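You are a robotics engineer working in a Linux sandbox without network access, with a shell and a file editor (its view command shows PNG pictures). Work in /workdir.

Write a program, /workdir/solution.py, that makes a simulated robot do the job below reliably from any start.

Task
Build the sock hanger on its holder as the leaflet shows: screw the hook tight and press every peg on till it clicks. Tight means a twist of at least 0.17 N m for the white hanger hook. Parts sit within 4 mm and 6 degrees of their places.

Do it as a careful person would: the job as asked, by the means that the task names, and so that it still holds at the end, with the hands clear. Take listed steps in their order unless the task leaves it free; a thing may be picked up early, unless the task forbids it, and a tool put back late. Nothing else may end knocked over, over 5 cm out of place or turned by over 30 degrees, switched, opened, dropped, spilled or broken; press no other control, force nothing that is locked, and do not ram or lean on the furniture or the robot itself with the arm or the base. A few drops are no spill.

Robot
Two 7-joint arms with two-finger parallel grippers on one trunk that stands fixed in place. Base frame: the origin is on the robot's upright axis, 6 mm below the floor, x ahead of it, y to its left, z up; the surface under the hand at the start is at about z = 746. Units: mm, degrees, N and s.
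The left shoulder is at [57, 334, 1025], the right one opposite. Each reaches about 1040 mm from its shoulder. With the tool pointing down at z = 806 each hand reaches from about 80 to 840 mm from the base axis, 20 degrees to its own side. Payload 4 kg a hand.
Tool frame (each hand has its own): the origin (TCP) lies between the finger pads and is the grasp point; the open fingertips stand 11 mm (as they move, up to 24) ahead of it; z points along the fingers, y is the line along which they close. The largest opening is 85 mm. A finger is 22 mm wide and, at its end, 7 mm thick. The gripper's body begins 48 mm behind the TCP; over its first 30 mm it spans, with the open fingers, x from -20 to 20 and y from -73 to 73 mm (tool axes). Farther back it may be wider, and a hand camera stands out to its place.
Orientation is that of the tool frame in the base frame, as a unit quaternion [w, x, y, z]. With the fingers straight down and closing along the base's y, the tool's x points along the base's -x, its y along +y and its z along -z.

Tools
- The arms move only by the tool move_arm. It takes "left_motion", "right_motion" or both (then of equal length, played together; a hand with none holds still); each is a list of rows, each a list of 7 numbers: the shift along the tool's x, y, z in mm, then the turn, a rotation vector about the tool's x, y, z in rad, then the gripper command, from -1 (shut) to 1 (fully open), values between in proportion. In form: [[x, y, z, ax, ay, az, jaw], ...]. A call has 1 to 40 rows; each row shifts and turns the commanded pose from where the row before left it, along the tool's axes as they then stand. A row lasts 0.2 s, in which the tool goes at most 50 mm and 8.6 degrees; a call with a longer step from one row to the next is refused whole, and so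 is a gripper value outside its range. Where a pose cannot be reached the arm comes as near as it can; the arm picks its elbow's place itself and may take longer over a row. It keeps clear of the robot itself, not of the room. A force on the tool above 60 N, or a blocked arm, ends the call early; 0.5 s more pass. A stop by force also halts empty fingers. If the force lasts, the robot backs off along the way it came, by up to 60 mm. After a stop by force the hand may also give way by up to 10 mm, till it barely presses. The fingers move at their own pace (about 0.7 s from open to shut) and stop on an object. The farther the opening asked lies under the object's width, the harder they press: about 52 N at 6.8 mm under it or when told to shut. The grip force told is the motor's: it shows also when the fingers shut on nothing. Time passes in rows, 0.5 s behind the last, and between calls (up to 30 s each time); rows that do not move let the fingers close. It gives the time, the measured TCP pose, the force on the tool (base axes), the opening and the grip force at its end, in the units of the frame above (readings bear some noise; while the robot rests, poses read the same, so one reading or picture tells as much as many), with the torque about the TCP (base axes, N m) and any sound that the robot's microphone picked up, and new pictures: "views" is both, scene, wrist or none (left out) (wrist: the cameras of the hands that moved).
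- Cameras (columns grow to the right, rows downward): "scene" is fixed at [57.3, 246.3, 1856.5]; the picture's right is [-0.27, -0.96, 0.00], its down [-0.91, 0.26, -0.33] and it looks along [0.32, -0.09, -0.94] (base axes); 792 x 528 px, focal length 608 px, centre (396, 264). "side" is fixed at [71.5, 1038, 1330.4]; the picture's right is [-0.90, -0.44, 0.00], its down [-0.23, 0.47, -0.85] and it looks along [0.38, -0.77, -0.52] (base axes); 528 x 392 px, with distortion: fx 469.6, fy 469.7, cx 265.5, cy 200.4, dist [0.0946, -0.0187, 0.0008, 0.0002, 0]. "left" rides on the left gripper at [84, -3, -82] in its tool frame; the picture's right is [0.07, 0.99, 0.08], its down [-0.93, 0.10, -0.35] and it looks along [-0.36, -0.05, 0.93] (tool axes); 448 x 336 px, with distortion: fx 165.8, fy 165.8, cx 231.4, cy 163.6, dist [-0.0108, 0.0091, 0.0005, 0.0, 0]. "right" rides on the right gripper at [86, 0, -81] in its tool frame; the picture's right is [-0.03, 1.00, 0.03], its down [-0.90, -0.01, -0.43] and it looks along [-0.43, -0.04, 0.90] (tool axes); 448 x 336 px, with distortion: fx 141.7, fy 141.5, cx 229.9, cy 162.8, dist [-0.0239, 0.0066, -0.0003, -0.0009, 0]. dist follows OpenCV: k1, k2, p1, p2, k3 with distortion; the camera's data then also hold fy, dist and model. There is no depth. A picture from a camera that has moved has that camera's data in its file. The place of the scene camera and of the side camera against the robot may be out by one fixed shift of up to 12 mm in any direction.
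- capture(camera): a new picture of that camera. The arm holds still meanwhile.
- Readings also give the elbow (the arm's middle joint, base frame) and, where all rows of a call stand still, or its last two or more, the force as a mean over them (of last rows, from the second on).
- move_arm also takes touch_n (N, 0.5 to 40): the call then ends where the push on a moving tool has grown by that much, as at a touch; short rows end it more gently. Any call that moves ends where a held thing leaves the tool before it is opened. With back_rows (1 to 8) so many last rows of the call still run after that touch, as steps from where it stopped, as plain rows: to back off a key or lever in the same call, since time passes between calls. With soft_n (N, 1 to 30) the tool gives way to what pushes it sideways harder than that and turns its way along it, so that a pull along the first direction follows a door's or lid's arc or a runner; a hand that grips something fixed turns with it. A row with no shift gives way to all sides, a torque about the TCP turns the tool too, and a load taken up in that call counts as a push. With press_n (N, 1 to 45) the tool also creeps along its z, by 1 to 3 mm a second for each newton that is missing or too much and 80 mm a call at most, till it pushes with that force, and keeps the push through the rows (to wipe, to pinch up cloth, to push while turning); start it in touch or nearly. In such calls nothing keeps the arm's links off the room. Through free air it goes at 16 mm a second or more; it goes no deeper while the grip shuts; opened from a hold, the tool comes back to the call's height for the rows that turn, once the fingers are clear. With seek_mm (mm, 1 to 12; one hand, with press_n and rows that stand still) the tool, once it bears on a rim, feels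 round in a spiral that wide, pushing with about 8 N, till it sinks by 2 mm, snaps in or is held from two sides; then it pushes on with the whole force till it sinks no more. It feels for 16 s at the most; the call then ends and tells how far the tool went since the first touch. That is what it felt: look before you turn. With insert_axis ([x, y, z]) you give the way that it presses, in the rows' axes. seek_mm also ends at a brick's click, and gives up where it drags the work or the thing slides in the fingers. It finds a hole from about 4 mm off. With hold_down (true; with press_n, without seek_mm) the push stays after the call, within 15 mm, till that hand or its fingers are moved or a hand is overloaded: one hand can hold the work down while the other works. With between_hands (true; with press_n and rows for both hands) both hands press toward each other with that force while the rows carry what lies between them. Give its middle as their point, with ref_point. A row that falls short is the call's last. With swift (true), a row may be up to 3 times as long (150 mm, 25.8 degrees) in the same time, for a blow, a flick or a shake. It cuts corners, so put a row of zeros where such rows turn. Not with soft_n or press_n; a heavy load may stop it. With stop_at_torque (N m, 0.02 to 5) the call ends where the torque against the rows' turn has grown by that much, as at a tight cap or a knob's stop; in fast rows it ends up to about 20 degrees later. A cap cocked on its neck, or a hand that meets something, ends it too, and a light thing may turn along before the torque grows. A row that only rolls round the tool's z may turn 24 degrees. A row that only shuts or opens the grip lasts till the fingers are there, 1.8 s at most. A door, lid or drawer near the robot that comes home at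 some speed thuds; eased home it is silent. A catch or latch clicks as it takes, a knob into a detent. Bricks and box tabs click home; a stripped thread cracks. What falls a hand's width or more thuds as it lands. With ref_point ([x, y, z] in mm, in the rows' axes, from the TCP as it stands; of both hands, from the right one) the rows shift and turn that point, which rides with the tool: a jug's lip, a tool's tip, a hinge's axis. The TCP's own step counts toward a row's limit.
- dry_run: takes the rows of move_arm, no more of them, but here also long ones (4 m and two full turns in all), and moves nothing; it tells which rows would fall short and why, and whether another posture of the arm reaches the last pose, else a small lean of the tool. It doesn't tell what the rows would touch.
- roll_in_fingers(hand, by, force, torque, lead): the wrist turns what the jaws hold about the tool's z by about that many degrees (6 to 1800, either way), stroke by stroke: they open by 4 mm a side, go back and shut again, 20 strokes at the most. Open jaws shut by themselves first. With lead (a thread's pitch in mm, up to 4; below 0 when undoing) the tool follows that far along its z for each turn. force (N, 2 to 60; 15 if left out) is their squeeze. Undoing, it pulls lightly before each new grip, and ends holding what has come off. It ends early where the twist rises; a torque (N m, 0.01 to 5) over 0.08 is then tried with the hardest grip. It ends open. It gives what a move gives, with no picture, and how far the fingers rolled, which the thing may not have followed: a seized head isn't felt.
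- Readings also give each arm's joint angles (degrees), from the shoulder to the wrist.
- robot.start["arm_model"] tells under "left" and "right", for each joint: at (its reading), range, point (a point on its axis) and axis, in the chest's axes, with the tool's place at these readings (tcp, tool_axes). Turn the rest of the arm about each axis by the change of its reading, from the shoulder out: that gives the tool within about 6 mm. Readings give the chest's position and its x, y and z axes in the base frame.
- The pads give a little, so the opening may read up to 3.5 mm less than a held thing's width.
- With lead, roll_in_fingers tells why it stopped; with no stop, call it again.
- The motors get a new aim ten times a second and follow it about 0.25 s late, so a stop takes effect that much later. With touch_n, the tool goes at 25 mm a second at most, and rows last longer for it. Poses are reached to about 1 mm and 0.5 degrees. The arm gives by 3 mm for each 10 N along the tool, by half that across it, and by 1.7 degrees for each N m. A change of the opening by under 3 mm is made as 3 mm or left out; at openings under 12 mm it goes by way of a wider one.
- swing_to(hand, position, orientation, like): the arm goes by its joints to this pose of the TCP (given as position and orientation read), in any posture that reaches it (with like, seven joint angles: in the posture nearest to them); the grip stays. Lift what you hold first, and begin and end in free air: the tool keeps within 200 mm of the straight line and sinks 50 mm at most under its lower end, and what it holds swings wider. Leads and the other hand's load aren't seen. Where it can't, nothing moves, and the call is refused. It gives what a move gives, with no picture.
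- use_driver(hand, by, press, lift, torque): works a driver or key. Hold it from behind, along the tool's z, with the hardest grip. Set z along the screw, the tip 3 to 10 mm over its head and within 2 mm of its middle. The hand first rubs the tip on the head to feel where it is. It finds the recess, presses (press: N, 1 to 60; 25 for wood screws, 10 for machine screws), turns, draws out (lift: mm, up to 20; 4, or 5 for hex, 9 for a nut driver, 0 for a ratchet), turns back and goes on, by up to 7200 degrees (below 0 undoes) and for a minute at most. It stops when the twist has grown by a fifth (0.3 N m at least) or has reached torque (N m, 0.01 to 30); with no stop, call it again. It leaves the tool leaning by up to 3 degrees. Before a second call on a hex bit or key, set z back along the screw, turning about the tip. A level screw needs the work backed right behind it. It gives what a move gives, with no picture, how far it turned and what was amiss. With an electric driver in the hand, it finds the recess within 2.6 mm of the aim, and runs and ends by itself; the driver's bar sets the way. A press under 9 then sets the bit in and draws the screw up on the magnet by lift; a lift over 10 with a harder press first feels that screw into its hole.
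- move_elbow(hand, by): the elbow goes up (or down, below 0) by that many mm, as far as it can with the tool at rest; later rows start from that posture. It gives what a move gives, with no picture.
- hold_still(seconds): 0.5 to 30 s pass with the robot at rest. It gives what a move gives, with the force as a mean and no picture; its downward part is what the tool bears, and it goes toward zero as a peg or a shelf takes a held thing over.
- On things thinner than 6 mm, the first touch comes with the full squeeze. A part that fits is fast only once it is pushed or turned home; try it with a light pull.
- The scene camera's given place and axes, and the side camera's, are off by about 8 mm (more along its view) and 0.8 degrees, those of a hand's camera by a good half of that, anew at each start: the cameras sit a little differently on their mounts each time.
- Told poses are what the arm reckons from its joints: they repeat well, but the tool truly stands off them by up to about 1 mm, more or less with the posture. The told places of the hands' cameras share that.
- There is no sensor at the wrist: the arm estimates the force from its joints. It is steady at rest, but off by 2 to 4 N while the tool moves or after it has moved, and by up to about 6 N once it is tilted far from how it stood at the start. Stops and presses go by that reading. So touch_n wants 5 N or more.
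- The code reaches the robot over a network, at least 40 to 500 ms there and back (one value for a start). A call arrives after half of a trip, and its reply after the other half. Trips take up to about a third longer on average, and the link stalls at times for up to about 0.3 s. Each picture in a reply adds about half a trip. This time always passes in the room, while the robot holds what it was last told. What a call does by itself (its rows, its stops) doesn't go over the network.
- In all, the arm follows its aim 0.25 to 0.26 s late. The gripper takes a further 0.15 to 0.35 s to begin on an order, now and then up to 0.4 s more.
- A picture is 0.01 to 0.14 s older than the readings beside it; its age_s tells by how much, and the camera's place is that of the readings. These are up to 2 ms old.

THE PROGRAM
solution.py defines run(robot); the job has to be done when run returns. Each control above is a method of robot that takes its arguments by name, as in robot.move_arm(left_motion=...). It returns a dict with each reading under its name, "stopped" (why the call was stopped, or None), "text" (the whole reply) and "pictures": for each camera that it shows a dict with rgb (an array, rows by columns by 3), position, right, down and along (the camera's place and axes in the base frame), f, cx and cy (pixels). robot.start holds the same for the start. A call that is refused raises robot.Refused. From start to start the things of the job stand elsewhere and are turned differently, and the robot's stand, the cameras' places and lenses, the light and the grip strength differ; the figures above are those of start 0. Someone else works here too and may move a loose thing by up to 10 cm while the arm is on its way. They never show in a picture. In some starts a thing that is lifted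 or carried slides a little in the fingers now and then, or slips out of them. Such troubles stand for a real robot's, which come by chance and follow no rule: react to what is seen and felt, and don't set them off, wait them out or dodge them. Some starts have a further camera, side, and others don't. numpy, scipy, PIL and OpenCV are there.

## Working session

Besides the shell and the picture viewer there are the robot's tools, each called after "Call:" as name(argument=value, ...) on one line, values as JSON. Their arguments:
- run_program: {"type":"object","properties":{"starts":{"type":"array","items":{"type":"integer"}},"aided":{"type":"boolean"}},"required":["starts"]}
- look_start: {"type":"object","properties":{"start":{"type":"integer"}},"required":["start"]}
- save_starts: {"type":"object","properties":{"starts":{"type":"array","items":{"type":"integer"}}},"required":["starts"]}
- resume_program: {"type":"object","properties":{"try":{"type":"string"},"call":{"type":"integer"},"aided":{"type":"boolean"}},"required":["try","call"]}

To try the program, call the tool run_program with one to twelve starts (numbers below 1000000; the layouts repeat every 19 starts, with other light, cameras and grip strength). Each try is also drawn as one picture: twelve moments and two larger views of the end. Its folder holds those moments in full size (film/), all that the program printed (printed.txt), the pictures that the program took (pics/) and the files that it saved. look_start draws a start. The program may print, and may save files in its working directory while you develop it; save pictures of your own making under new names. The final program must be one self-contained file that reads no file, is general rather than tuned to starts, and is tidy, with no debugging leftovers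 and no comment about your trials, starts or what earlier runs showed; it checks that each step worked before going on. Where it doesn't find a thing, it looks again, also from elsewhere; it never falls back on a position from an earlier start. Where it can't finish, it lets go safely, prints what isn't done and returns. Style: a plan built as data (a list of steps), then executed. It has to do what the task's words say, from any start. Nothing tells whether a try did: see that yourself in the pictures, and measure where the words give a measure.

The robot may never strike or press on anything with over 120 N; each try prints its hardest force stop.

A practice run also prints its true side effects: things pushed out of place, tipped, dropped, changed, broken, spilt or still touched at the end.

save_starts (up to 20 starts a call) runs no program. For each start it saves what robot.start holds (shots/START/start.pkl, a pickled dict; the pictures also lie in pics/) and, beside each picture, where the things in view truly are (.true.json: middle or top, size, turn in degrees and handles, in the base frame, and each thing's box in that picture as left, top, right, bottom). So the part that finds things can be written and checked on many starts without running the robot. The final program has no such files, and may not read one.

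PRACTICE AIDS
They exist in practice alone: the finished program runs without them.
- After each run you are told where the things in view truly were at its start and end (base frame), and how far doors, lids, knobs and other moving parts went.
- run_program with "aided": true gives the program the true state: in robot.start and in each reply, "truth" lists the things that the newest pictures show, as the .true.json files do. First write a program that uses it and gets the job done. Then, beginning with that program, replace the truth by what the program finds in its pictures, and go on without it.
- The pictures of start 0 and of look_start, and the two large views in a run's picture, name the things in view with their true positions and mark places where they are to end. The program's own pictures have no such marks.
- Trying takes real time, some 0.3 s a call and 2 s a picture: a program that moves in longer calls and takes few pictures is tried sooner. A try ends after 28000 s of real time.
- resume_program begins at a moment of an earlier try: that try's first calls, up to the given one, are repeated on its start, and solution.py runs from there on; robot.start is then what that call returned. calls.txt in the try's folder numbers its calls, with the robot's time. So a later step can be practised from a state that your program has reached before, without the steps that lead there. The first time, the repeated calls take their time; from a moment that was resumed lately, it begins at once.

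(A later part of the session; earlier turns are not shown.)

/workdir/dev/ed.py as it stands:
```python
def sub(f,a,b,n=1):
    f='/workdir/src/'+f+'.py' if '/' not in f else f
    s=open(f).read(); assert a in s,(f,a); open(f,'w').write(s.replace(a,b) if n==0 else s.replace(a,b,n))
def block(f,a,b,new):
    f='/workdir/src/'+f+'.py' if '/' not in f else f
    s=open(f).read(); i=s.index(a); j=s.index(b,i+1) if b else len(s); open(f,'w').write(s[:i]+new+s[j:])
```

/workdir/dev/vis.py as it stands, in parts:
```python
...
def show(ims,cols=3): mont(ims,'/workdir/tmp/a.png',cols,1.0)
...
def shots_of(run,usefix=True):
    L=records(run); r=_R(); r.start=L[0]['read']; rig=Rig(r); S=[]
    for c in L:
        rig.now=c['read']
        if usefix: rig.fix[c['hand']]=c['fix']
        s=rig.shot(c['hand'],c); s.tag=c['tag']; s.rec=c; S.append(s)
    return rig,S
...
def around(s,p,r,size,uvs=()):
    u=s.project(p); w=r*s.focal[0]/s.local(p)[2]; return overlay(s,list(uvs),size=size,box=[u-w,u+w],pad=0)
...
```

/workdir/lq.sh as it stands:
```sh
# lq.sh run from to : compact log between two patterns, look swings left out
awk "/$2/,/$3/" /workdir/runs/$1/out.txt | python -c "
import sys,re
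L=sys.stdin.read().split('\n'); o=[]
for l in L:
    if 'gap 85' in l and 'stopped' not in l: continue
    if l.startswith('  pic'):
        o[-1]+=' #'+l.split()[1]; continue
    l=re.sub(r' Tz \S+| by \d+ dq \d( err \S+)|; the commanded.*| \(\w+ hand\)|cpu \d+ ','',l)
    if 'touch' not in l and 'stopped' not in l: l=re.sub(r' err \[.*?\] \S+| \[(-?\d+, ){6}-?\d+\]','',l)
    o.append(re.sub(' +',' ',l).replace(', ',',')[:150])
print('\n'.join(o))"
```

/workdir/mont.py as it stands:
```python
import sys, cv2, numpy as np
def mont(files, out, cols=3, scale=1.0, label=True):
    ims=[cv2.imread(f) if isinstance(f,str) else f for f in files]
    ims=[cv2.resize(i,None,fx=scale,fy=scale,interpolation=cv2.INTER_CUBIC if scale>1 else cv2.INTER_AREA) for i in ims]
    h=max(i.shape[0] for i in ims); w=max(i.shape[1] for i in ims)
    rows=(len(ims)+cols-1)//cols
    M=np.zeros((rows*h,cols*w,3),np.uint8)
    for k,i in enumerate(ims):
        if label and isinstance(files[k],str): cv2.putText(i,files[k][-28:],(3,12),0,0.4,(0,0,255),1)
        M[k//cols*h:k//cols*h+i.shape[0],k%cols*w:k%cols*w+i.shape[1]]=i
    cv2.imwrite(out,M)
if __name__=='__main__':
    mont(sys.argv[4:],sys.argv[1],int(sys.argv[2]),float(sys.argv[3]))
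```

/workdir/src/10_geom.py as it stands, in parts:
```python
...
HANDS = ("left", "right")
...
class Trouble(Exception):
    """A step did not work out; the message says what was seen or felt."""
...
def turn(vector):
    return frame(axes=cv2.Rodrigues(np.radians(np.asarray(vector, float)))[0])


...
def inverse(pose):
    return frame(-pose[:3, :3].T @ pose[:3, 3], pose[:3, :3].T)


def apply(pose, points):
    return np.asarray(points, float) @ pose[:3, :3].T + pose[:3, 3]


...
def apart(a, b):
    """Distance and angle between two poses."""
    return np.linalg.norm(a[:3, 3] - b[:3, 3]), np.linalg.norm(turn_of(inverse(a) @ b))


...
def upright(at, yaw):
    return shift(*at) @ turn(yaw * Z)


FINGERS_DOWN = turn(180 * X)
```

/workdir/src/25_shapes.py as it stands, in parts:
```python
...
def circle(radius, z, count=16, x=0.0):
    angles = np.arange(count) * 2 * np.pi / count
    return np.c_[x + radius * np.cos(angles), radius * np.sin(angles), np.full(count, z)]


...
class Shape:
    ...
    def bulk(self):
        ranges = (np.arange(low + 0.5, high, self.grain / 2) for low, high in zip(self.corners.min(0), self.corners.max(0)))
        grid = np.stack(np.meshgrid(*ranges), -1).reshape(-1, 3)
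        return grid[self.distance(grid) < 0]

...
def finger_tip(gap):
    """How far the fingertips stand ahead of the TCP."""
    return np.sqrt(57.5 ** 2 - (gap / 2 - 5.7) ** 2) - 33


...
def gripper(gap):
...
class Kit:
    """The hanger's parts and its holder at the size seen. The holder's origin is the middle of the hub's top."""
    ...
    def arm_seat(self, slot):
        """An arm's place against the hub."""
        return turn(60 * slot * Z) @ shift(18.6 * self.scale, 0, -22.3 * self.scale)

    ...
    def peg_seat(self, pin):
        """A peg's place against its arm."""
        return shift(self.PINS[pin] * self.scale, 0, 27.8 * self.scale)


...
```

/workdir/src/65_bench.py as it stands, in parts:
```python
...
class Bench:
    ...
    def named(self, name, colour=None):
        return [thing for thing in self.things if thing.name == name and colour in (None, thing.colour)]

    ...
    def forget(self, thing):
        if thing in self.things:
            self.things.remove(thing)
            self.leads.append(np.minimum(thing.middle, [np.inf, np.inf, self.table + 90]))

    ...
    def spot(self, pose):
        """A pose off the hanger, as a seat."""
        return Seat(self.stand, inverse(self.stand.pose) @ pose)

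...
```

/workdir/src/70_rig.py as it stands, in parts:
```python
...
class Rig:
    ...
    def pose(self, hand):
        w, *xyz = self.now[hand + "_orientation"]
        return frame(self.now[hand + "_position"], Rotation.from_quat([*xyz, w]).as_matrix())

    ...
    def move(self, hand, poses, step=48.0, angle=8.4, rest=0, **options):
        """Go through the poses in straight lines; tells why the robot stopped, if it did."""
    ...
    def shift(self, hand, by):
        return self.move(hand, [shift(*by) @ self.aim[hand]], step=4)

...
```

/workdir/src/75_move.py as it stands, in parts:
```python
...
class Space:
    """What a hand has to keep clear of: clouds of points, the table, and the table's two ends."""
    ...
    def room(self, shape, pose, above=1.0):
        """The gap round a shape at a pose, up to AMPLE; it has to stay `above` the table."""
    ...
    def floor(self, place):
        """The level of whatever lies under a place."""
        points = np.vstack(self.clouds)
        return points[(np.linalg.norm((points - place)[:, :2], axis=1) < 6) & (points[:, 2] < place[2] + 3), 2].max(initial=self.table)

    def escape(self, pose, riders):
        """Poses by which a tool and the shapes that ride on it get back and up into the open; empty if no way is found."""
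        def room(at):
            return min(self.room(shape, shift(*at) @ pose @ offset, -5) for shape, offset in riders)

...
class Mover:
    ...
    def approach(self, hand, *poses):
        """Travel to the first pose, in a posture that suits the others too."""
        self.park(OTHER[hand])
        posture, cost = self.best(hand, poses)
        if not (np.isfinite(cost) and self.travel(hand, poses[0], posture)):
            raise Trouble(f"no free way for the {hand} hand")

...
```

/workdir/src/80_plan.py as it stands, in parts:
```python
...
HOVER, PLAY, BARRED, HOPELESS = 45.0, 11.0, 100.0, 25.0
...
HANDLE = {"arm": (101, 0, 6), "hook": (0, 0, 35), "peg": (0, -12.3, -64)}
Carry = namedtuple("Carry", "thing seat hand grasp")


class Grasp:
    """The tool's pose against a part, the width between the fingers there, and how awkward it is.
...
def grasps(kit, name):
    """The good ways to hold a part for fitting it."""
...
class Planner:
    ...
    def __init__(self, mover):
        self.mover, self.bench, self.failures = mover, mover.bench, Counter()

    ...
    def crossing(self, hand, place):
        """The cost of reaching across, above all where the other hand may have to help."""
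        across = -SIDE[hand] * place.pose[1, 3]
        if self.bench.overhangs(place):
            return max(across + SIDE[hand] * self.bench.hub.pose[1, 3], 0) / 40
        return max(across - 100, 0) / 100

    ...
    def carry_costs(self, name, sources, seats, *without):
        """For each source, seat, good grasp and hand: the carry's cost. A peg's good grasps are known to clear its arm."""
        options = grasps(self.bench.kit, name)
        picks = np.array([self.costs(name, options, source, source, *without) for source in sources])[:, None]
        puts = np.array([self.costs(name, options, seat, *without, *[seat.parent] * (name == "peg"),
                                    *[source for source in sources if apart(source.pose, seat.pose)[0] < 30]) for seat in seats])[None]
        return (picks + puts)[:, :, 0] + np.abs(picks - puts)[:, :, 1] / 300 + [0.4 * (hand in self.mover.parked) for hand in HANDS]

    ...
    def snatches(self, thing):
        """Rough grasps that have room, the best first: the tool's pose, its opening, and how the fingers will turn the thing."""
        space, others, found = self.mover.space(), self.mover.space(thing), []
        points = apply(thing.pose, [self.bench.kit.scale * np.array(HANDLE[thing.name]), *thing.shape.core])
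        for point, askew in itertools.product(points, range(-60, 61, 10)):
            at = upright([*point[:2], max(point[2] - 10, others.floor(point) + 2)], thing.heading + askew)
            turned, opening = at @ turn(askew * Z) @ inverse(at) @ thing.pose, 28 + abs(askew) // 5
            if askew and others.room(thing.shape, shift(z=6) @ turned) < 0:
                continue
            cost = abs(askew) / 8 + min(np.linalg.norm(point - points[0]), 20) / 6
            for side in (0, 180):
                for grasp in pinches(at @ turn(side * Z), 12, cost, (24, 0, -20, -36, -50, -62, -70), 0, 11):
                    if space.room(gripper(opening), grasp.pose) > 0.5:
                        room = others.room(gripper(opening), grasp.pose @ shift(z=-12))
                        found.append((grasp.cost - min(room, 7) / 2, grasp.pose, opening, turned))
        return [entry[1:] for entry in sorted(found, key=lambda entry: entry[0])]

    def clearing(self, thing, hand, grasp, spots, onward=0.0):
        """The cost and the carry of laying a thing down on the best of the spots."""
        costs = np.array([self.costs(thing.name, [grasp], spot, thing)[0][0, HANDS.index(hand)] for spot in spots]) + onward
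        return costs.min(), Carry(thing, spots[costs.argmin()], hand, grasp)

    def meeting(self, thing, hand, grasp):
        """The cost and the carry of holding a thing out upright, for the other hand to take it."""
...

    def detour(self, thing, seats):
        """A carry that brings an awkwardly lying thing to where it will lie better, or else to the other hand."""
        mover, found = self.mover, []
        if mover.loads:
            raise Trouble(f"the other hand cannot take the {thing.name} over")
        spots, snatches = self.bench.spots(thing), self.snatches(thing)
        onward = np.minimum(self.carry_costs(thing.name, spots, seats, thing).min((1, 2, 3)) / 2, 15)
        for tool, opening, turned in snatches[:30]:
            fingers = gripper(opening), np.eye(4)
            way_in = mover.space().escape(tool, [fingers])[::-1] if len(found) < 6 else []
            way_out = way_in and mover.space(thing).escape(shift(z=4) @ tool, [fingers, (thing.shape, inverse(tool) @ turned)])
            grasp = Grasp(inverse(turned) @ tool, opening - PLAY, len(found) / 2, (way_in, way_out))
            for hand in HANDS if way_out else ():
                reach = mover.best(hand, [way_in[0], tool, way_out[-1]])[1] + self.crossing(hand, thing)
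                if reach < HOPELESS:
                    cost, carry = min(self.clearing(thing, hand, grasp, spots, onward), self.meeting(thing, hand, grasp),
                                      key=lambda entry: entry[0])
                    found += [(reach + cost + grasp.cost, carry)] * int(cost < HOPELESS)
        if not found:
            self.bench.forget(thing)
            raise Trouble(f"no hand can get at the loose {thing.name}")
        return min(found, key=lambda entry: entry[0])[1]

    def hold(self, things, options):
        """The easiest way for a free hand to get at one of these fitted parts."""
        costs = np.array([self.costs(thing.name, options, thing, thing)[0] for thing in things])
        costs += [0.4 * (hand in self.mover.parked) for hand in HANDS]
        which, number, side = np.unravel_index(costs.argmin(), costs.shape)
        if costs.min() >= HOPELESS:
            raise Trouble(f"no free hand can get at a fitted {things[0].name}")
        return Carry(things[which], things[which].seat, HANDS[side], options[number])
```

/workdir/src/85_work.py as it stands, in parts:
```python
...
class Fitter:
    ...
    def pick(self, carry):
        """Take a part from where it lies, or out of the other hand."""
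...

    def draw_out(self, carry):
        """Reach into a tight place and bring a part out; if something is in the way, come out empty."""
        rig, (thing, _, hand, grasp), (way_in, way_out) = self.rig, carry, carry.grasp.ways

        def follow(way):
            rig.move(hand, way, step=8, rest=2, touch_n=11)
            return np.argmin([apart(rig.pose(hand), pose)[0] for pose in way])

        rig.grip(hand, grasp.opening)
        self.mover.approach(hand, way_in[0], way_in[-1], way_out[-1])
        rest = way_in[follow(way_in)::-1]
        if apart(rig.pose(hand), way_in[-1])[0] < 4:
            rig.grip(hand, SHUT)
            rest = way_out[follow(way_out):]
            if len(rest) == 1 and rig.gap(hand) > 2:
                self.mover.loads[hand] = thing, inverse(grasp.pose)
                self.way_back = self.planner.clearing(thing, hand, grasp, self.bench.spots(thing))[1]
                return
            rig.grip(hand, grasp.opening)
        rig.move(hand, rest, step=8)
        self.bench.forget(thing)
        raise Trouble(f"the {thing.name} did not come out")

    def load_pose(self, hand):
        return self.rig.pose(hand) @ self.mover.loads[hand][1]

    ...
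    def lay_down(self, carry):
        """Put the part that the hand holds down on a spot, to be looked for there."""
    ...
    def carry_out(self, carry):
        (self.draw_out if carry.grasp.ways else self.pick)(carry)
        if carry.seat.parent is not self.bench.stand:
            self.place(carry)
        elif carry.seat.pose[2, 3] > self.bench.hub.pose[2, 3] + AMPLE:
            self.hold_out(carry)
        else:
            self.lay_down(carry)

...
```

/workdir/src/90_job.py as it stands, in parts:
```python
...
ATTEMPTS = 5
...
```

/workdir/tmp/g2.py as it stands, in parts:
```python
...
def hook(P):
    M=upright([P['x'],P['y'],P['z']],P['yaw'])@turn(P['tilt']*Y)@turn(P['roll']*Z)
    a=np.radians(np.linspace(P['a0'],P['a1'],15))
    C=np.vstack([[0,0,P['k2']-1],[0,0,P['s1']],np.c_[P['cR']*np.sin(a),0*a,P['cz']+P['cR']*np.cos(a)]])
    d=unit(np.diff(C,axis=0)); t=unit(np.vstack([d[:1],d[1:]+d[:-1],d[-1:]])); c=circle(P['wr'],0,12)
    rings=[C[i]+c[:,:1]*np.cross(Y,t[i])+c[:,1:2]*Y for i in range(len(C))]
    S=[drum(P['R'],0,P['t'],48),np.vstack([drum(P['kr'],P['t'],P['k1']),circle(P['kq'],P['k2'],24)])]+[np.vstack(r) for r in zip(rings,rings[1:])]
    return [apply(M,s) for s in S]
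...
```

View /workdir/runs/029_start40/film.png

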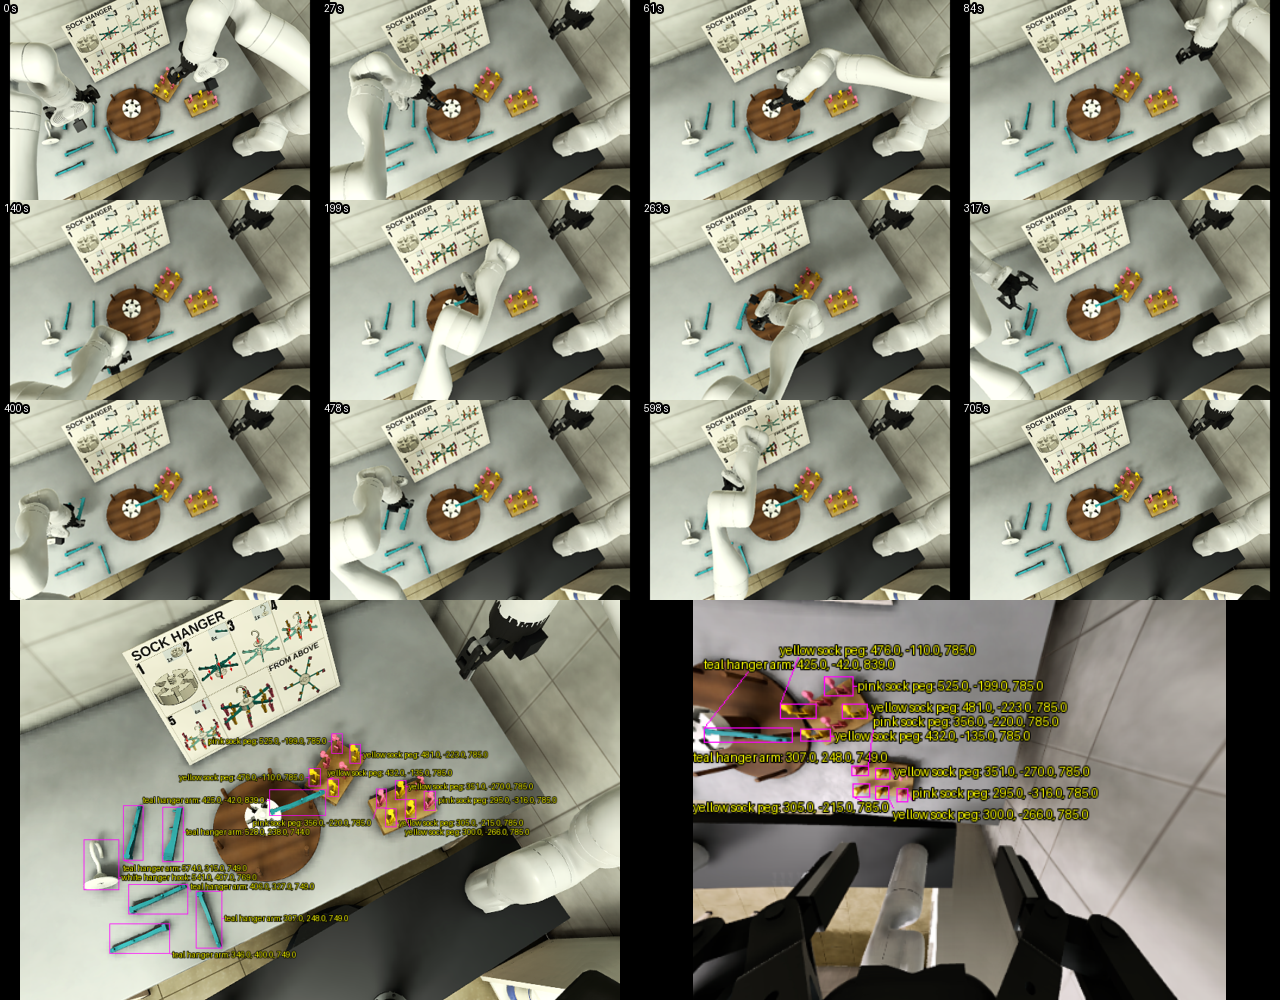

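```bash
cd /workdir
sh lq.sh 029_start50 'STEP press on inner peg 5 0' 'STEP press on inner peg 5 2'; sed -n 1,191p src/25_shapes.py
```

```text
STEP press on inner peg 5 0 call 449
 > choose right at [448.5,-212.2,774.1] to [489.3,-19.7,841.4] arm tilt 0 w 18
 1144 move r [403 105 897] F[-0.2,0.3,-0.5] gap 29.2 
 1146 move r [ 404 105 1037] F[1.5,-0.7,1.2] gap 28.8 
 1146-1156 swing r [ 450 -211 870] gap 28.8  #70
 > confirm true[0.1,-0.5,-0.1] 1 t0 [-1.0,-0.4,-0.0,0.3,-0.1,-1.8] q0.96
 1160 move r [ 451 -211 825] err [0.2,-0.5,1.3] 0.2 F[-1.2,0.5,0.2] gap 28.8 touch_n=9 
 1162 move r [ 451 -211 826] F[-1.1,0.4,0.1] gap 18.4 
 1164 move r [ 451 -211 850] F[-0.4,-0.8,-1.2] gap 18.4 
 1165 move r [ 451 -211 925] F[-1.3,-0.2,-0.3] gap 18.4 
 1166 move r [ 451 -211 960] F[1.4,-1.3,-2.5] gap 18.4 
 1166-1169 swing r [486 -21 954] gap 18.4 
 1171 move r [481 -21 878] err [-0.2,-0.3,0.5] 0.1 F[-0.8,0.7,1.1] gap 0.0 stopped in row 7: the held thin heard: thud
Could not press on inner peg 5 yet: the right hand was stopped: stopped in row 7: the held thing left the tool
 1174 move r [481 -22 978] F[1.2,-0.2,-0.9] gap 0.0 
 1176 move r [ 481 -22 1023] F[0.7,-1.2,-0.7] gap 0.0 
STEP press on inner peg 5 1 call 462
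 1178 move r [ 481 -22 1023] F[0.6,-1.2,-0.7] gap 84.8 
 1178-1181 swing r [383 45 924] gap 84.8  #71
 1181-1184 swing r [369 -45 928] gap 84.8  #72
 1184-1192 swing r [ 348 -196 867] gap 84.8 
 1192-1199 swing r [ 483 -134 928] gap 84.8  #73
 1199-1204 swing r [568 -65 941] gap 84.8  #74
 > search_round [479.0,-21.1,820.4] [] peg true[0.5,0.8,0.1] 76 t85 False
 > choose ? AttributeError("'NoneType' object has no attribute 'hand'")
Could not press on inner peg 5 yet: no hand can get at the loose peg
 1233 move r [568 -64 986] F[-0.9,-0.4,-0.1] gap 84.8 
STEP press on inner peg 5 2 call 473

# ---------------------------------------------------------------- shapes, as unions of convex solids

def box(x0, x1, y0, y1, z0, z1):
    return np.array(list(itertools.product((x0, x1), (y0, y1), (z0, z1))), float)


def circle(radius, z, count=16, x=0.0):
    angles = np.arange(count) * 2 * np.pi / count
    return np.c_[x + radius * np.cos(angles), radius * np.sin(angles), np.full(count, z)]


def drum(radius, z0, z1, count=16, x=0.0):
    return np.vstack([circle(radius, z0, count, x), circle(radius, z1, count, x)])


def placed(pose, solids):
    return [apply(pose, solid) for solid in solids]


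def thinned(points, cell):
    return points[np.unique(np.round(points / cell).astype(int), axis=0, return_index=True)[1]]


def scattered(points, count):
    """Some of the points that lie far apart, beginning with the first."""
    chosen = [points[0]]
    while len(chosen) < count:
        chosen.append(points[cKDTree(chosen).query(points)[0].argmax()])
    return np.array(chosen)


class Shape:
    def __init__(self, solids, scale=1.0, grain=3.0):
        self.solids, self.grain = [scale * solid for solid in solids], grain
        self.corners = np.vstack(self.solids)
        self.middle = (self.corners.min(0) + self.corners.max(0)) / 2
        self.radius = np.linalg.norm(self.corners - self.middle, axis=1).max()

    @cached_property
    def planes(self):
        return [np.unique(ConvexHull(solid).equations.round(5), axis=0) for solid in self.solids]

    def distance(self, points):
        """About how far each point lies outside the shape."""
        return np.min([(points @ planes[:, :3].T + planes[:, 3]).max(1) for planes in self.planes], 0)

    @cached_property
    def skin(self):
        points = [self.corners]
        for solid in self.solids:
            for a, b, c in solid[ConvexHull(solid).simplices]:
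                u, v = np.meshgrid(*(np.linspace(0, 1, int(np.linalg.norm(end - a) / self.grain) + 2) for end in (b, c)))
                points.append((a + u[..., None] * (b - a) + v[..., None] * (c - a))[u + v <= 1])
        return thinned(np.vstack(points), self.grain)

    @cached_property
    def bulk(self):
        ranges = (np.arange(low + 0.5, high, self.grain / 2) for low, high in zip(self.corners.min(0), self.corners.max(0)))
        grid = np.stack(np.meshgrid(*ranges), -1).reshape(-1, 3)
        return grid[self.distance(grid) < 0]

    @cached_property
    def core(self):
        """Points well inside and far apart, the first in the thickest place."""
        depth = -self.distance(self.bulk)
        return scattered(np.vstack([self.bulk[depth.argmax()], self.bulk[depth > min(0.2 * depth.max(), 2.5) + 0.1]]), 20)

    @cached_property
    def rests(self):
        """Poses in which the shape may lie on the plane z = 0."""
        faces, centre = ConvexHull(self.corners).equations, self.bulk.mean(0)
        around = np.vstack([circle(1, 0, 4), -Z, circle(1, 0, 12)])
        depths, downs = -(faces[:, :3] @ centre + faces[:, 3]), []
        for way in np.roll(around, np.ptp(self.corners, axis=0).argmax() + 1, axis=1):
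            face = faces[(faces[:, :3] @ way / depths).argmax(), :3]
            if all(angle_between(face, down) > 20 for down in downs):
                downs.append(face)
        poses = [turn(unit(np.cross(down + 1e-4 * Y, -Z)) * angle_between(down, -Z)) for down in downs]
        return [shift(z=-apply(pose, self.corners)[:, 2].min()) @ pose for pose in poses]


def finger_tip(gap):
    """How far the fingertips stand ahead of the TCP."""
    return np.sqrt(57.5 ** 2 - (gap / 2 - 5.7) ** 2) - 33


@lru_cache(maxsize=None)
def gripper(gap):
    tip, pad = finger_tip(gap), gap / 2
    knuckle = box(-14, 14, pad, pad + 32, tip - 56, tip - 47)
    finger = [box(-11, 11, pad, pad + 10, tip - 38, tip),
              np.vstack([box(-11, 11, pad, pad + 14, tip - 38, tip - 20), knuckle]),
              np.vstack([knuckle, box(-20, 20, pad, pad + 14, tip - 50, tip - 39), box(-20, 20, 6, 64 + gap / 9, -92, -60)])]
    return Shape(finger + [solid * [1, -1, 1] for solid in finger]
                 + [drum(41, -150, -63, 12), box(62, 106, -24, 24, -122, -72), drum(47, -330, -150, 12),
                    box(0, 82, -47, 47, -205, -145), box(-55, 0, -20, 20, -135, -84)], grain=10)


class Kit:
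    """The hanger's parts and its holder at the size seen. The holder's origin is the middle of the hub's top."""

    HUB_RADIUS, POST_RADIUS, BASE_RADIUS, BASE_TOP, TABLE = 41.0, 120.3, 133.0, -106.8, -117.2
    PINS, RING_HEIGHT, RING_RADIUS, WIRE = (78.3, 124.8), 79.8, 26.5, 4.3

    def __init__(self, scale):
        self.scale = scale
        self.stand = Shape([drum(self.BASE_RADIUS, self.TABLE, self.BASE_TOP, 72), drum(22, self.BASE_TOP, -25)]
                           + [apply(turn(60 * k * Z), drum(5.1, self.BASE_TOP, -23.3, x=self.POST_RADIUS)) for k in range(6)], scale, 4)
        self.hub = Shape([drum(self.HUB_RADIUS, -25, 0, 48), drum(7.3, 0, 16)], scale)
        self.arm = Shape([box(0, 7.9, -7.2, 7.2, 0, 22), box(7.9, 134.8, -4, 4, 0, 12.5),
                          np.vstack([box(7.9, 24, -4, 4, 0, 22), box(48, 49, -4, 4, 0, 12.5)])]
                         + [drum(2.6, 12.5, 21.1, 12, x) for x in self.PINS], scale)
        wings = [np.vstack([box(7.5, 10.5, -17.8, -6.8, -35, -34.7), box(0, 5.6, -17.8, -6.8, -62.1, -62)]) * [side, 1, 1]
                 for side in (1, -1)]
        self.peg = Shape([np.vstack([drum(6.5, -15.3, -1.3, 20), circle(5.2, 0, 20)]), box(-2.6, 2.6, -13.7, 0, -8, -2.9),
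                          box(-1.8, 1.8, -13.7, -10.9, -62, -8),
                          np.vstack([box(-5.6, 5.6, -17.8, -6.8, -62.1, -62), box(-3, 3, -17.8, -6.8, -89, -88)])]
                         + wings, scale)
        self.hook = Shape([drum(37, 0, 3.1, 36), np.vstack([drum(14.3, 3.1, 19, 20), circle(5.8, 25, 20)])]
                          + self._wire(), scale)
        self.rack = Shape([box(-73.3, 73.3, -47, 47, 0, 23)], scale, 5)
        self.hub_face = scale * self._hub_face()

    def _wire(self):
        angles = np.radians(np.linspace(-119, 101, 12))
        ring = self.RING_RADIUS * np.c_[np.sin(angles), 0 * angles, np.cos(angles)] + self.RING_HEIGHT * Z
        line = np.vstack([24 * Z, 45.7 * Z, ring])
        section = circle(self.WIRE, 0, 10)
        loops = [point + section[:, :1] * np.cross(Y, way) + section[:, 1:2] * Y
                 for point, way in zip(line, unit(np.gradient(line, axis=0)))]
        return [np.vstack(pair) for pair in zip(loops, loops[1:])]

    def _hub_face(self):
        mouth = np.arcsin(4.7 / self.HUB_RADIUS)
        rim = np.linspace(mouth, np.pi / 3 - mouth, 9)
        slot = [(27, -4.7, 0), (27, -7.8, 0), (18, -7.8, 0), (18, 7.8, 0), (27, 7.8, 0), (27, 4.7, 0)]
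        sixth = np.vstack([slot, self.HUB_RADIUS * np.c_[np.cos(rim), np.sin(rim), 0 * rim]])
        return np.vstack([apply(turn(60 * k * Z), sixth) for k in range(6)])

    def arm_seat(self, slot):
        """An arm's place against the hub."""
        return turn(60 * slot * Z) @ shift(18.6 * self.scale, 0, -22.3 * self.scale)

    def rack_places(self):
        """For each hole of a rack, the two ways in which a peg may stand there."""
        return [[upright(self.scale * np.array([x, y, 92.5]), yaw) @ shift(y=12.3 * self.scale) for yaw in (0, 180)]
                for x in (-53, 0, 53) for y in (-26.5, 26.5)]

    def peg_seat(self, pin):
        """A peg's place against its arm."""
        return shift(self.PINS[pin] * self.scale, 0, 27.8 * self.scale)


class Seat:
    """A part's place on the thing that takes it."""

    def __init__(self, parent, offset):
        self.parent, self.offset, self.clicked = parent, offset, False

    @property
    def pose(self):
        return self.parent.pose @ self.offset


class Thing:
    """A shape of some colour at a pose; `seat` is where on the hanger it has been fitted."""

    def __init__(self, name, shape, colour, pose):
        self.name, self.shape, self.colour, self.pose, self.seat = name, shape, colour, pose, None

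    @property
    def solids(self):
        return placed(self.pose, self.shape.solids)

    @property
    def middle(self):
        return apply(self.pose, self.shape.middle)

    @property
    def heading(self):
        """The way its length points."""
        return heading(self.pose[:3, np.ptp(self.shape.corners, axis=0).argmax()])

    def sits_in(self, seat):
        off, askew = apart(self.pose, seat.pose)
        return off < 11 and askew < 15 if self.name == "hook" else off < 4 and askew < 6

    def overlaps(self, other):
        return any(a.shape.distance(apply(inverse(a.pose) @ b.pose, b.shape.core)).min() < 0 for a, b in ((self, other), (other, self)))
```

```bash
cd /workdir && cat tmp/j4.py; cat > tmp/m5.py <<'E'
exec(open('/workdir/dev/vis.py').read())
k=Kit(float(sys.argv[1])); cl=[k.stand.skin,k.hub.skin,k.hook.skin]+[apply(k.arm_seat(s),k.arm.skin) for s in range(6)]+[apply(k.arm_seat(s)@k.peg_seat(p),k.peg.skin) for s in range(6) for p in (0,1)]
sp=Space(cl,k.TABLE*k.scale,(-999,999)); g=gripper(0)
for r in (30,36,42,48,54,60):
    row=[]
    for a in range(0,60,6):
        p=turn(a*Z)[:3,0]*r+(k.BASE_TOP+11)*k.scale*Z; best=(-9,0,0,0)
        for az in range(0,61,6):
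            for tilt in (30,40,50,58,64,70):
                for roll in (0,90,180,270):
                    T=upright(p,az)@turn(tilt*Y)@shift(-10,0,finger_tip(0))@turn(roll*Z)@FINGERS_DOWN
                    best=max(best,(round(sp.room(g,T),0),az,tilt,roll))
        row.append('%d/%d/%d/%d'%best if best[0]>0 else '-')
    print(r,*row)
E
OMP_NUM_THREADS=1 python tmp/m5.py 0.905 > tmp/o1 & OMP_NUM_THREADS=1 python tmp/m5.py 1.0; wait; cat tmp/o1
```

```text
# offline: dropped parts on the holder's base
exec(open('dev/vis.py').read())
from lay import start
LL={**pickle.load(open('tmp/lay0.pkl','rb')),**pickle.load(open('tmp/lay1.pkl','rb'))}
def scene(s,npegs):
    L=LL[s]; r=_R(); r.start=start(s); rig=Rig(r)
    globals()['find_leaflet']=lambda *a:(Thing('leaflet',Shape(L['card'][0],1,10),'white',L['card'][1]),None)
    b=Bench(L['hub'],L['sc'],[]); k=b.kit
    b.used=[p[:3,3] for p in L['arms']+L['pegs']]
    b.things+=[Thing('peg',k.peg,'pink',p) for p in L['pegs'][npegs+1:]]
    arms=[Thing('arm',k.arm,'teal',b.hub.pose@k.arm_seat(i)) for i in range(6)]; b.things+=arms
    seats=[Seat(a,k.peg_seat(pin)) for pin in (0,1) for a in arms]
    b.things+=[Thing('peg',k.peg,'pink',s.pose) for s in seats[:npegs]]
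    return L,b,Planner(Mover(rig,b)),seats[npegs:(npegs//6+1)*6]
def tell(P,t,seats):
    t0=time.time()
    try:
        c=P.choose([t],seats); w=c.grasp.ways
        return f'{c.hand[0]} '+(f'snatch {len(w[0])} {len(w[1])} tilt {angle_between(w[0][0][:3,2],-Z):.0f} askew {apart(t.pose@c.grasp.pose,w[0][-1])[1]:.0f} to {c.seat.pose[:3,3].round()}' if w else c.seat.parent.name)+f' {time.time()-t0:.0f}s'
    except Trouble as e:
        return 'FAIL'
IMS=[]
if __name__=='__main__':
    rng=np.random.default_rng(int(sys.argv[1]))
    if sys.argv[1]=='0':
        L,b,P,_=scene(17,0); h=Thing('hook',b.kit.hook,'plastic',L['hook']); b.things.append(h); print('hook17',tell(P,h,b.seats['plastic']))
    for n in range(int(sys.argv[2])):
        s=rng.integers(19); npegs=rng.integers(12); L,b,P,seats=scene(s,npegs); k=b.kit
        b.things.append(Thing('hook',k.hook,'plastic',b.hub.pose@turn(rng.uniform(0,360)*Z)))
        while True:
            r=rng.uniform(30,115); rest=k.peg.rests[rng.integers(len(k.peg.rests))]
            if abs(rest[2,2])>.5: continue
            p=b.hub.pose@turn(rng.uniform(0,360)*Z)@upright((r,0,k.BASE_TOP*k.scale),rng.uniform(0,360))@shift(*-apply(rest,k.peg.middle)[:2])@rest
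            if P.mover.space().room(k.peg,shift(z=2)@p)>0.5: break
        t=Thing('peg',k.peg,'pink',p); b.things.append(t)
        print(s,npegs,f'r {r:.0f}',tell(P,t,seats),flush=True)
30 - - - - - - - - - -
36 - - - - - - - - - -
42 - - - - - - - - - -
48 - - - - - - - - - -
54 - - - - - - - - - -
60 1/42/64/270 3/42/64/270 4/42/64/270 2/36/64/270 3/36/64/270 2/24/70/180 4/18/64/90 3/18/64/90 1/12/64/90 -
30 - - - - - - - - - -
36 - - - - - - - - - -
42 - - - - - - - - - -
48 2/42/64/270 3/36/64/270 4/30/64/270 3/36/64/270 4/36/64/270 3/24/64/90 3/24/64/90 2/18/64/90 - -
54 3/42/64/270 5/36/64/270 6/36/64/270 6/36/64/270 7/24/64/90 7/24/64/90 4/24/64/90 2/18/64/90 - -
60 3/42/64/270 6/42/64/270 7/36/64/270 8/36/64/270 8/36/64/270 8/30/64/270 7/18/64/90 4/18/64/90 2/12/64/90 -
```

```bash
cd /workdir && python - <<'E'
import sys; sys.path.insert(0,'dev')
from ed import *
# planner
block('80_plan','    def detour(self','    def hold(self','''    def detour(self, thing, seats):
        """A carry that brings an awkwardly lying thing to where it will lie better, or to the other hand.

        It has no hand if none can get at the thing.
        """
        mover, found = self.mover, []
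        if mover.loads:
            raise Trouble(f"the other hand cannot take the {thing.name} over")
        spots = self.bench.spots(thing)
        onward = np.minimum(self.carry_costs(thing.name, spots, seats, thing).min((1, 2, 3)) / 2, 15)
        for tool, opening, turned, firm in self.snatches(thing)[:30]:
            fingers = gripper(opening), np.eye(4)
            way_in = mover.space().escape(tool, [fingers])[::-1] if len(found) < 6 else []
            way_out = way_in and mover.space(thing).escape(shift(z=4) @ tool, [fingers, (thing.shape, inverse(tool) @ turned)])
            grasp = Grasp(inverse(turned) @ tool, opening - PLAY, len(found) / 2, (way_in, way_out))
            for hand in HANDS if way_out else ():
                reach = mover.best(hand, [way_in[0], tool, way_out[-1]])[1] + self.crossing(hand, thing)
                if reach < HOPELESS:
                    goals = [self.clearing(thing, hand, grasp, spots, onward)] + ([self.meeting(thing, hand, grasp)] if firm else [])
                    cost, carry = min(goals, key=by_cost)
                    found += [(reach + cost + grasp.cost, carry)] * int(cost < HOPELESS)
        return self.in_turn(found, thing) if found else Carry(thing, None, None, None)

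    def in_turn(self, found, thing):
        """The cheapest of the found ways, or the next one each time that the thing is met at the same place again."""
        again = sum(np.linalg.norm(place - thing.middle) < 10 for place in self.visited)
        self.visited.append(thing.middle)
        return sorted(found, key=by_cost)[again % len(found)][1]

    def shoves(self, thing, stick, grasp):
        """The tool's poses at the beginning and end of strokes by which a held peg's end pushes a thing away from the hub."""
        space, others, riders = self.mover.space(stick), self.mover.space(stick, thing), self.riders(stick, grasp)
        centre, end = apply(thing.pose, thing.shape.bulk.mean(0)), self.bench.kit.scale * np.array(PEG_END)
        ways = apply(turn(thing.heading * Z), circle(1, 0, 12))
        for way in sorted(ways, key=lambda way: way @ (self.bench.hub.pose[:3, 3] - centre))[:7]:
            if min(others.room(thing.shape, shift(*by * way + 4 * Z) @ thing.pose) for by in (SHOVE / 2, SHOVE)) < 0:
                continue
            for tilt, yaw, roll in itertools.product((25, 45, 60), range(0, 360, 10), range(0, 360, 90)):
                at = upright([*centre[:2], others.floor(centre) + 7], yaw) @ turn(tilt * Y) @ turn(roll * Z) @ shift(*-end)
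                back = next((by for by in range(12, 80, 8) if space.room(stick.shape, shift(*-by * way) @ at) > 2), 0)
                path = [shift(*by * way) @ at @ grasp.pose for by in np.linspace(-4, SHOVE + 4, 5) - back]
                if back and all(others.room(shape, tool @ offset) > 2 for shape, offset in riders for tool in path):
                    yield path[0], path[-1]

    @staticmethod
    def riders(thing, grasp):
        return [(gripper(round(grasp.width)), np.eye(4)), (thing.shape, inverse(grasp.pose))]

    def shove(self, thing):
        """How to get at a thing with a peg from a rack as a stick: the carry that borrows the peg, and the tool's way."""
        mover, options, found = self.mover, grasps(self.bench.kit, "peg"), []
        sticks = [peg for peg in self.bench.named("peg") if not peg.seat and peg is not thing]
        costs = np.array([self.costs("peg", options, stick, stick)[0] for stick in sticks])
        for side, hand in enumerate(HANDS if sticks else ()):
            which, number = np.unravel_index(costs[..., side].argmin(), costs.shape[:2])
            stick, grasp, cost = sticks[which], options[number], costs[which, number, side]
            ranked = ((mover.best(hand, stroke)[1], stroke) for stroke in self.shoves(thing, stick, grasp))
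            usable = itertools.islice((entry for entry in ranked if entry[0] < 4), 12 * int(cost < HOPELESS))
            for reach, (first, last) in sorted(usable, key=by_cost)[:4]:
                if way := mover.space(stick).escape(first, self.riders(stick, grasp)):
                    found.append((cost + reach, (Carry(stick, self.bench.spot(stick.pose), hand, grasp), way[::-1] + [last])))
        if not found:
            self.bench.forget(thing)
            raise Trouble(f"no hand can get at the loose {thing.name}")
        return self.in_turn(found, thing)

''')
sub('80_plan','''Carry = namedtuple("Carry", "thing seat hand grasp")
''','''PEG_END, SHOVE = (0, -12.3, -89), 42.0
Carry = namedtuple("Carry", "thing seat hand grasp")
by_cost = itemgetter(0)
''')
sub('80_plan','key=lambda entry: entry[0]','key=by_cost',0)
sub('80_plan','self.mover, self.bench, self.failures = mover, mover.bench, Counter()','self.mover, self.bench, self.failures, self.visited = mover, mover.bench, Counter(), []')
sub('80_plan','''"""Rough grasps that have room, the best first: the tool's pose, its opening, and how the fingers will turn the thing."""''','''"""Rough grasps that have room, the best first.

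        Each is the tool's pose, its opening, the pose to which the fingers turn the thing, and whether they hold it firmly.
        """''')
sub('80_plan','''            cost = abs(askew) / 8 + min(np.linalg.norm(point - points[0]), 20) / 6
''','''            off = np.linalg.norm(point - points[0])
            cost = abs(askew) / 8 + min(off, 20) / 6
''')
sub('80_plan','grasp.pose, opening, turned))','grasp.pose, opening, turned, off < 9 and abs(askew) < 25))')
# fitter
sub('85_work','''    def load_pose(self''','''    def shove(self, thing):
        """Push a part out of a tight place with a borrowed peg."""
        rig, (carry, way) = self.rig, self.planner.shove(thing)
        self.pick(carry)
        self.mover.approach(carry.hand, way[0], *way[-2:])
        rig.move(carry.hand, way[self.follow(carry.hand, way)::-1], step=8)
        self.bench.forget(thing)
        self.lay_down(carry)

    def load_pose(self''')
sub('85_work','''
        def follow(way):
            rig.move(hand, way, step=8, rest=2, touch_n=11)
            return np.argmin([apart(rig.pose(hand), pose)[0] for pose in way])

''','')
sub('85_work','follow(way_in)','self.follow(hand, way_in)'); sub('85_work','follow(way_out)','self.follow(hand, way_out)')
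sub('85_work','''    def draw_out(self''','''    def follow(self, hand, way):
        """Go along a narrow way till something is touched; tells at which of its poses the hand is."""
        self.rig.move(hand, way, step=8, rest=2, touch_n=11)
        return np.argmin([apart(self.rig.pose(hand), pose)[0] for pose in way])

    def draw_out(self''')
sub('85_work','''        (self.draw_out if carry.grasp.ways else self.pick)(carry)
''','''        if not carry.hand:
            self.shove(carry.thing)
            return
        (self.draw_out if carry.grasp.ways else self.pick)(carry)
''')
E
head -22 src/10_geom.py
```

```text
import heapq
import itertools
from collections import Counter, namedtuple
from contextlib import suppress
from functools import cached_property, lru_cache

import cv2
import numpy as np
from scipy import ndimage
from scipy.optimize import least_squares, linear_sum_assignment
from scipy.sparse.csgraph import connected_components
from scipy.spatial import ConvexHull, cKDTree
from scipy.spatial.transform import Rotation

HANDS = ("left", "right")
X, Y, Z = np.eye(3)


class Trouble(Exception):
    """A step did not work out; the message says what was seen or felt."""
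```

```bash
cd /workdir && cat > tmp/m6.py <<'E'
exec(open('/workdir/dev/vis.py').read())
rig,S=shots_of('029_start38'); p=np.array([366,115,826])
for i in (67,68,69,70,71,75,76,80,81,86,90):
    T=S[i].rec['truth']; print(i,[(t['name'][-3:],t['centre'],t['yaw'],t.get('tilt')) for t in T if np.linalg.norm(t['centre']-p)<35])
show([around(S[i],p+25*Z,45,300) for i in (67,68,69,70,71,72,73,74)],4)
E
OMP_NUM_THREADS=1 python tmp/m6.py
```

```text
Traceback (most recent call last):
  File "/workdir/tmp/m6.py", line 1, in <module>
    exec(open('/workdir/dev/vis.py').read())
    ~~~~^^^^^^^^^^^^^^^^^^^^^^^^^^^^^^^^^^^^
  File "<string>", line 4, in <module>
  File "/workdir/src/80_plan.py", line 10, in <module>
    by_cost = itemgetter(0)
              ^^^^^^^^^^
NameError: name 'itemgetter' is not defined
```

View /workdir/tmp/a.png

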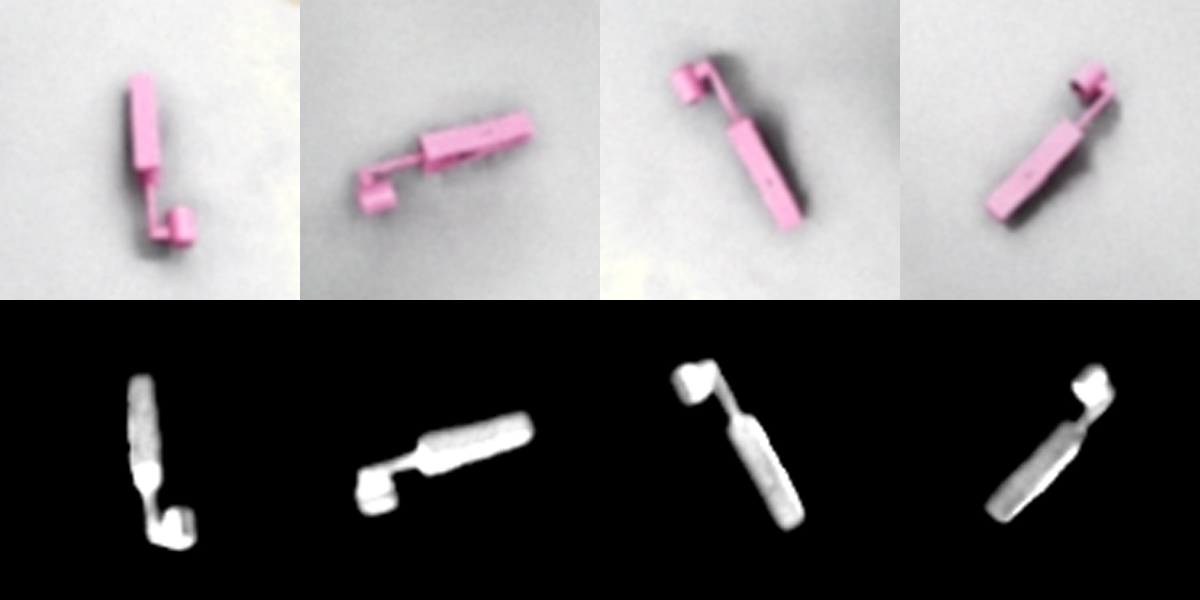

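```bash
cd /workdir && sed -i 's/^from functools import cached_property, lru_cache$/&\nfrom operator import itemgetter/' src/10_geom.py && OMP_NUM_THREADS=1 python tmp/m6.py
```

```text
67 [('arm', [378.0, 118.0, 851.0], -152.0, 0), ('peg', [366.0, 117.0, 839.0], -151.0, 1)]
68 [('arm', [378.0, 120.0, 851.0], -153.0, 2), ('peg', [364.0, 115.0, 826.0], -143.0, 8)]
69 [('arm', [378.0, 120.0, 851.0], -153.0, 1), ('peg', [363.0, 116.0, 826.0], -143.0, 7)]
70 [('arm', [378.0, 120.0, 851.0], -153.0, 1), ('peg', [363.0, 116.0, 826.0], -143.0, 7)]
71 [('arm', [378.0, 119.0, 851.0], -151.0, 0), ('peg', [365.0, 114.0, 826.0], -103.0, 3)]
75 [('arm', [378.0, 119.0, 851.0], -151.0, 0), ('peg', [365.0, 114.0, 826.0], -103.0, 3)]
76 [('arm', [379.0, 117.0, 851.0], -150.0, 0), ('peg', [366.0, 113.0, 826.0], -120.0, 3)]
80 [('arm', [379.0, 117.0, 851.0], -150.0, 0), ('peg', [366.0, 113.0, 826.0], -120.0, 3)]
81 [('arm', [379.0, 118.0, 851.0], -151.0, 0), ('peg', [366.0, 114.0, 826.0], -126.0, 3)]
86 [('arm', [378.0, 119.0, 851.0], -153.0, 0), ('peg', [369.0, 118.0, 826.0], 161.0, 3)]
90 [('arm', [378.0, 119.0, 851.0], -153.0, 0), ('peg', [369.0, 118.0, 826.0], 161.0, 3)]
```

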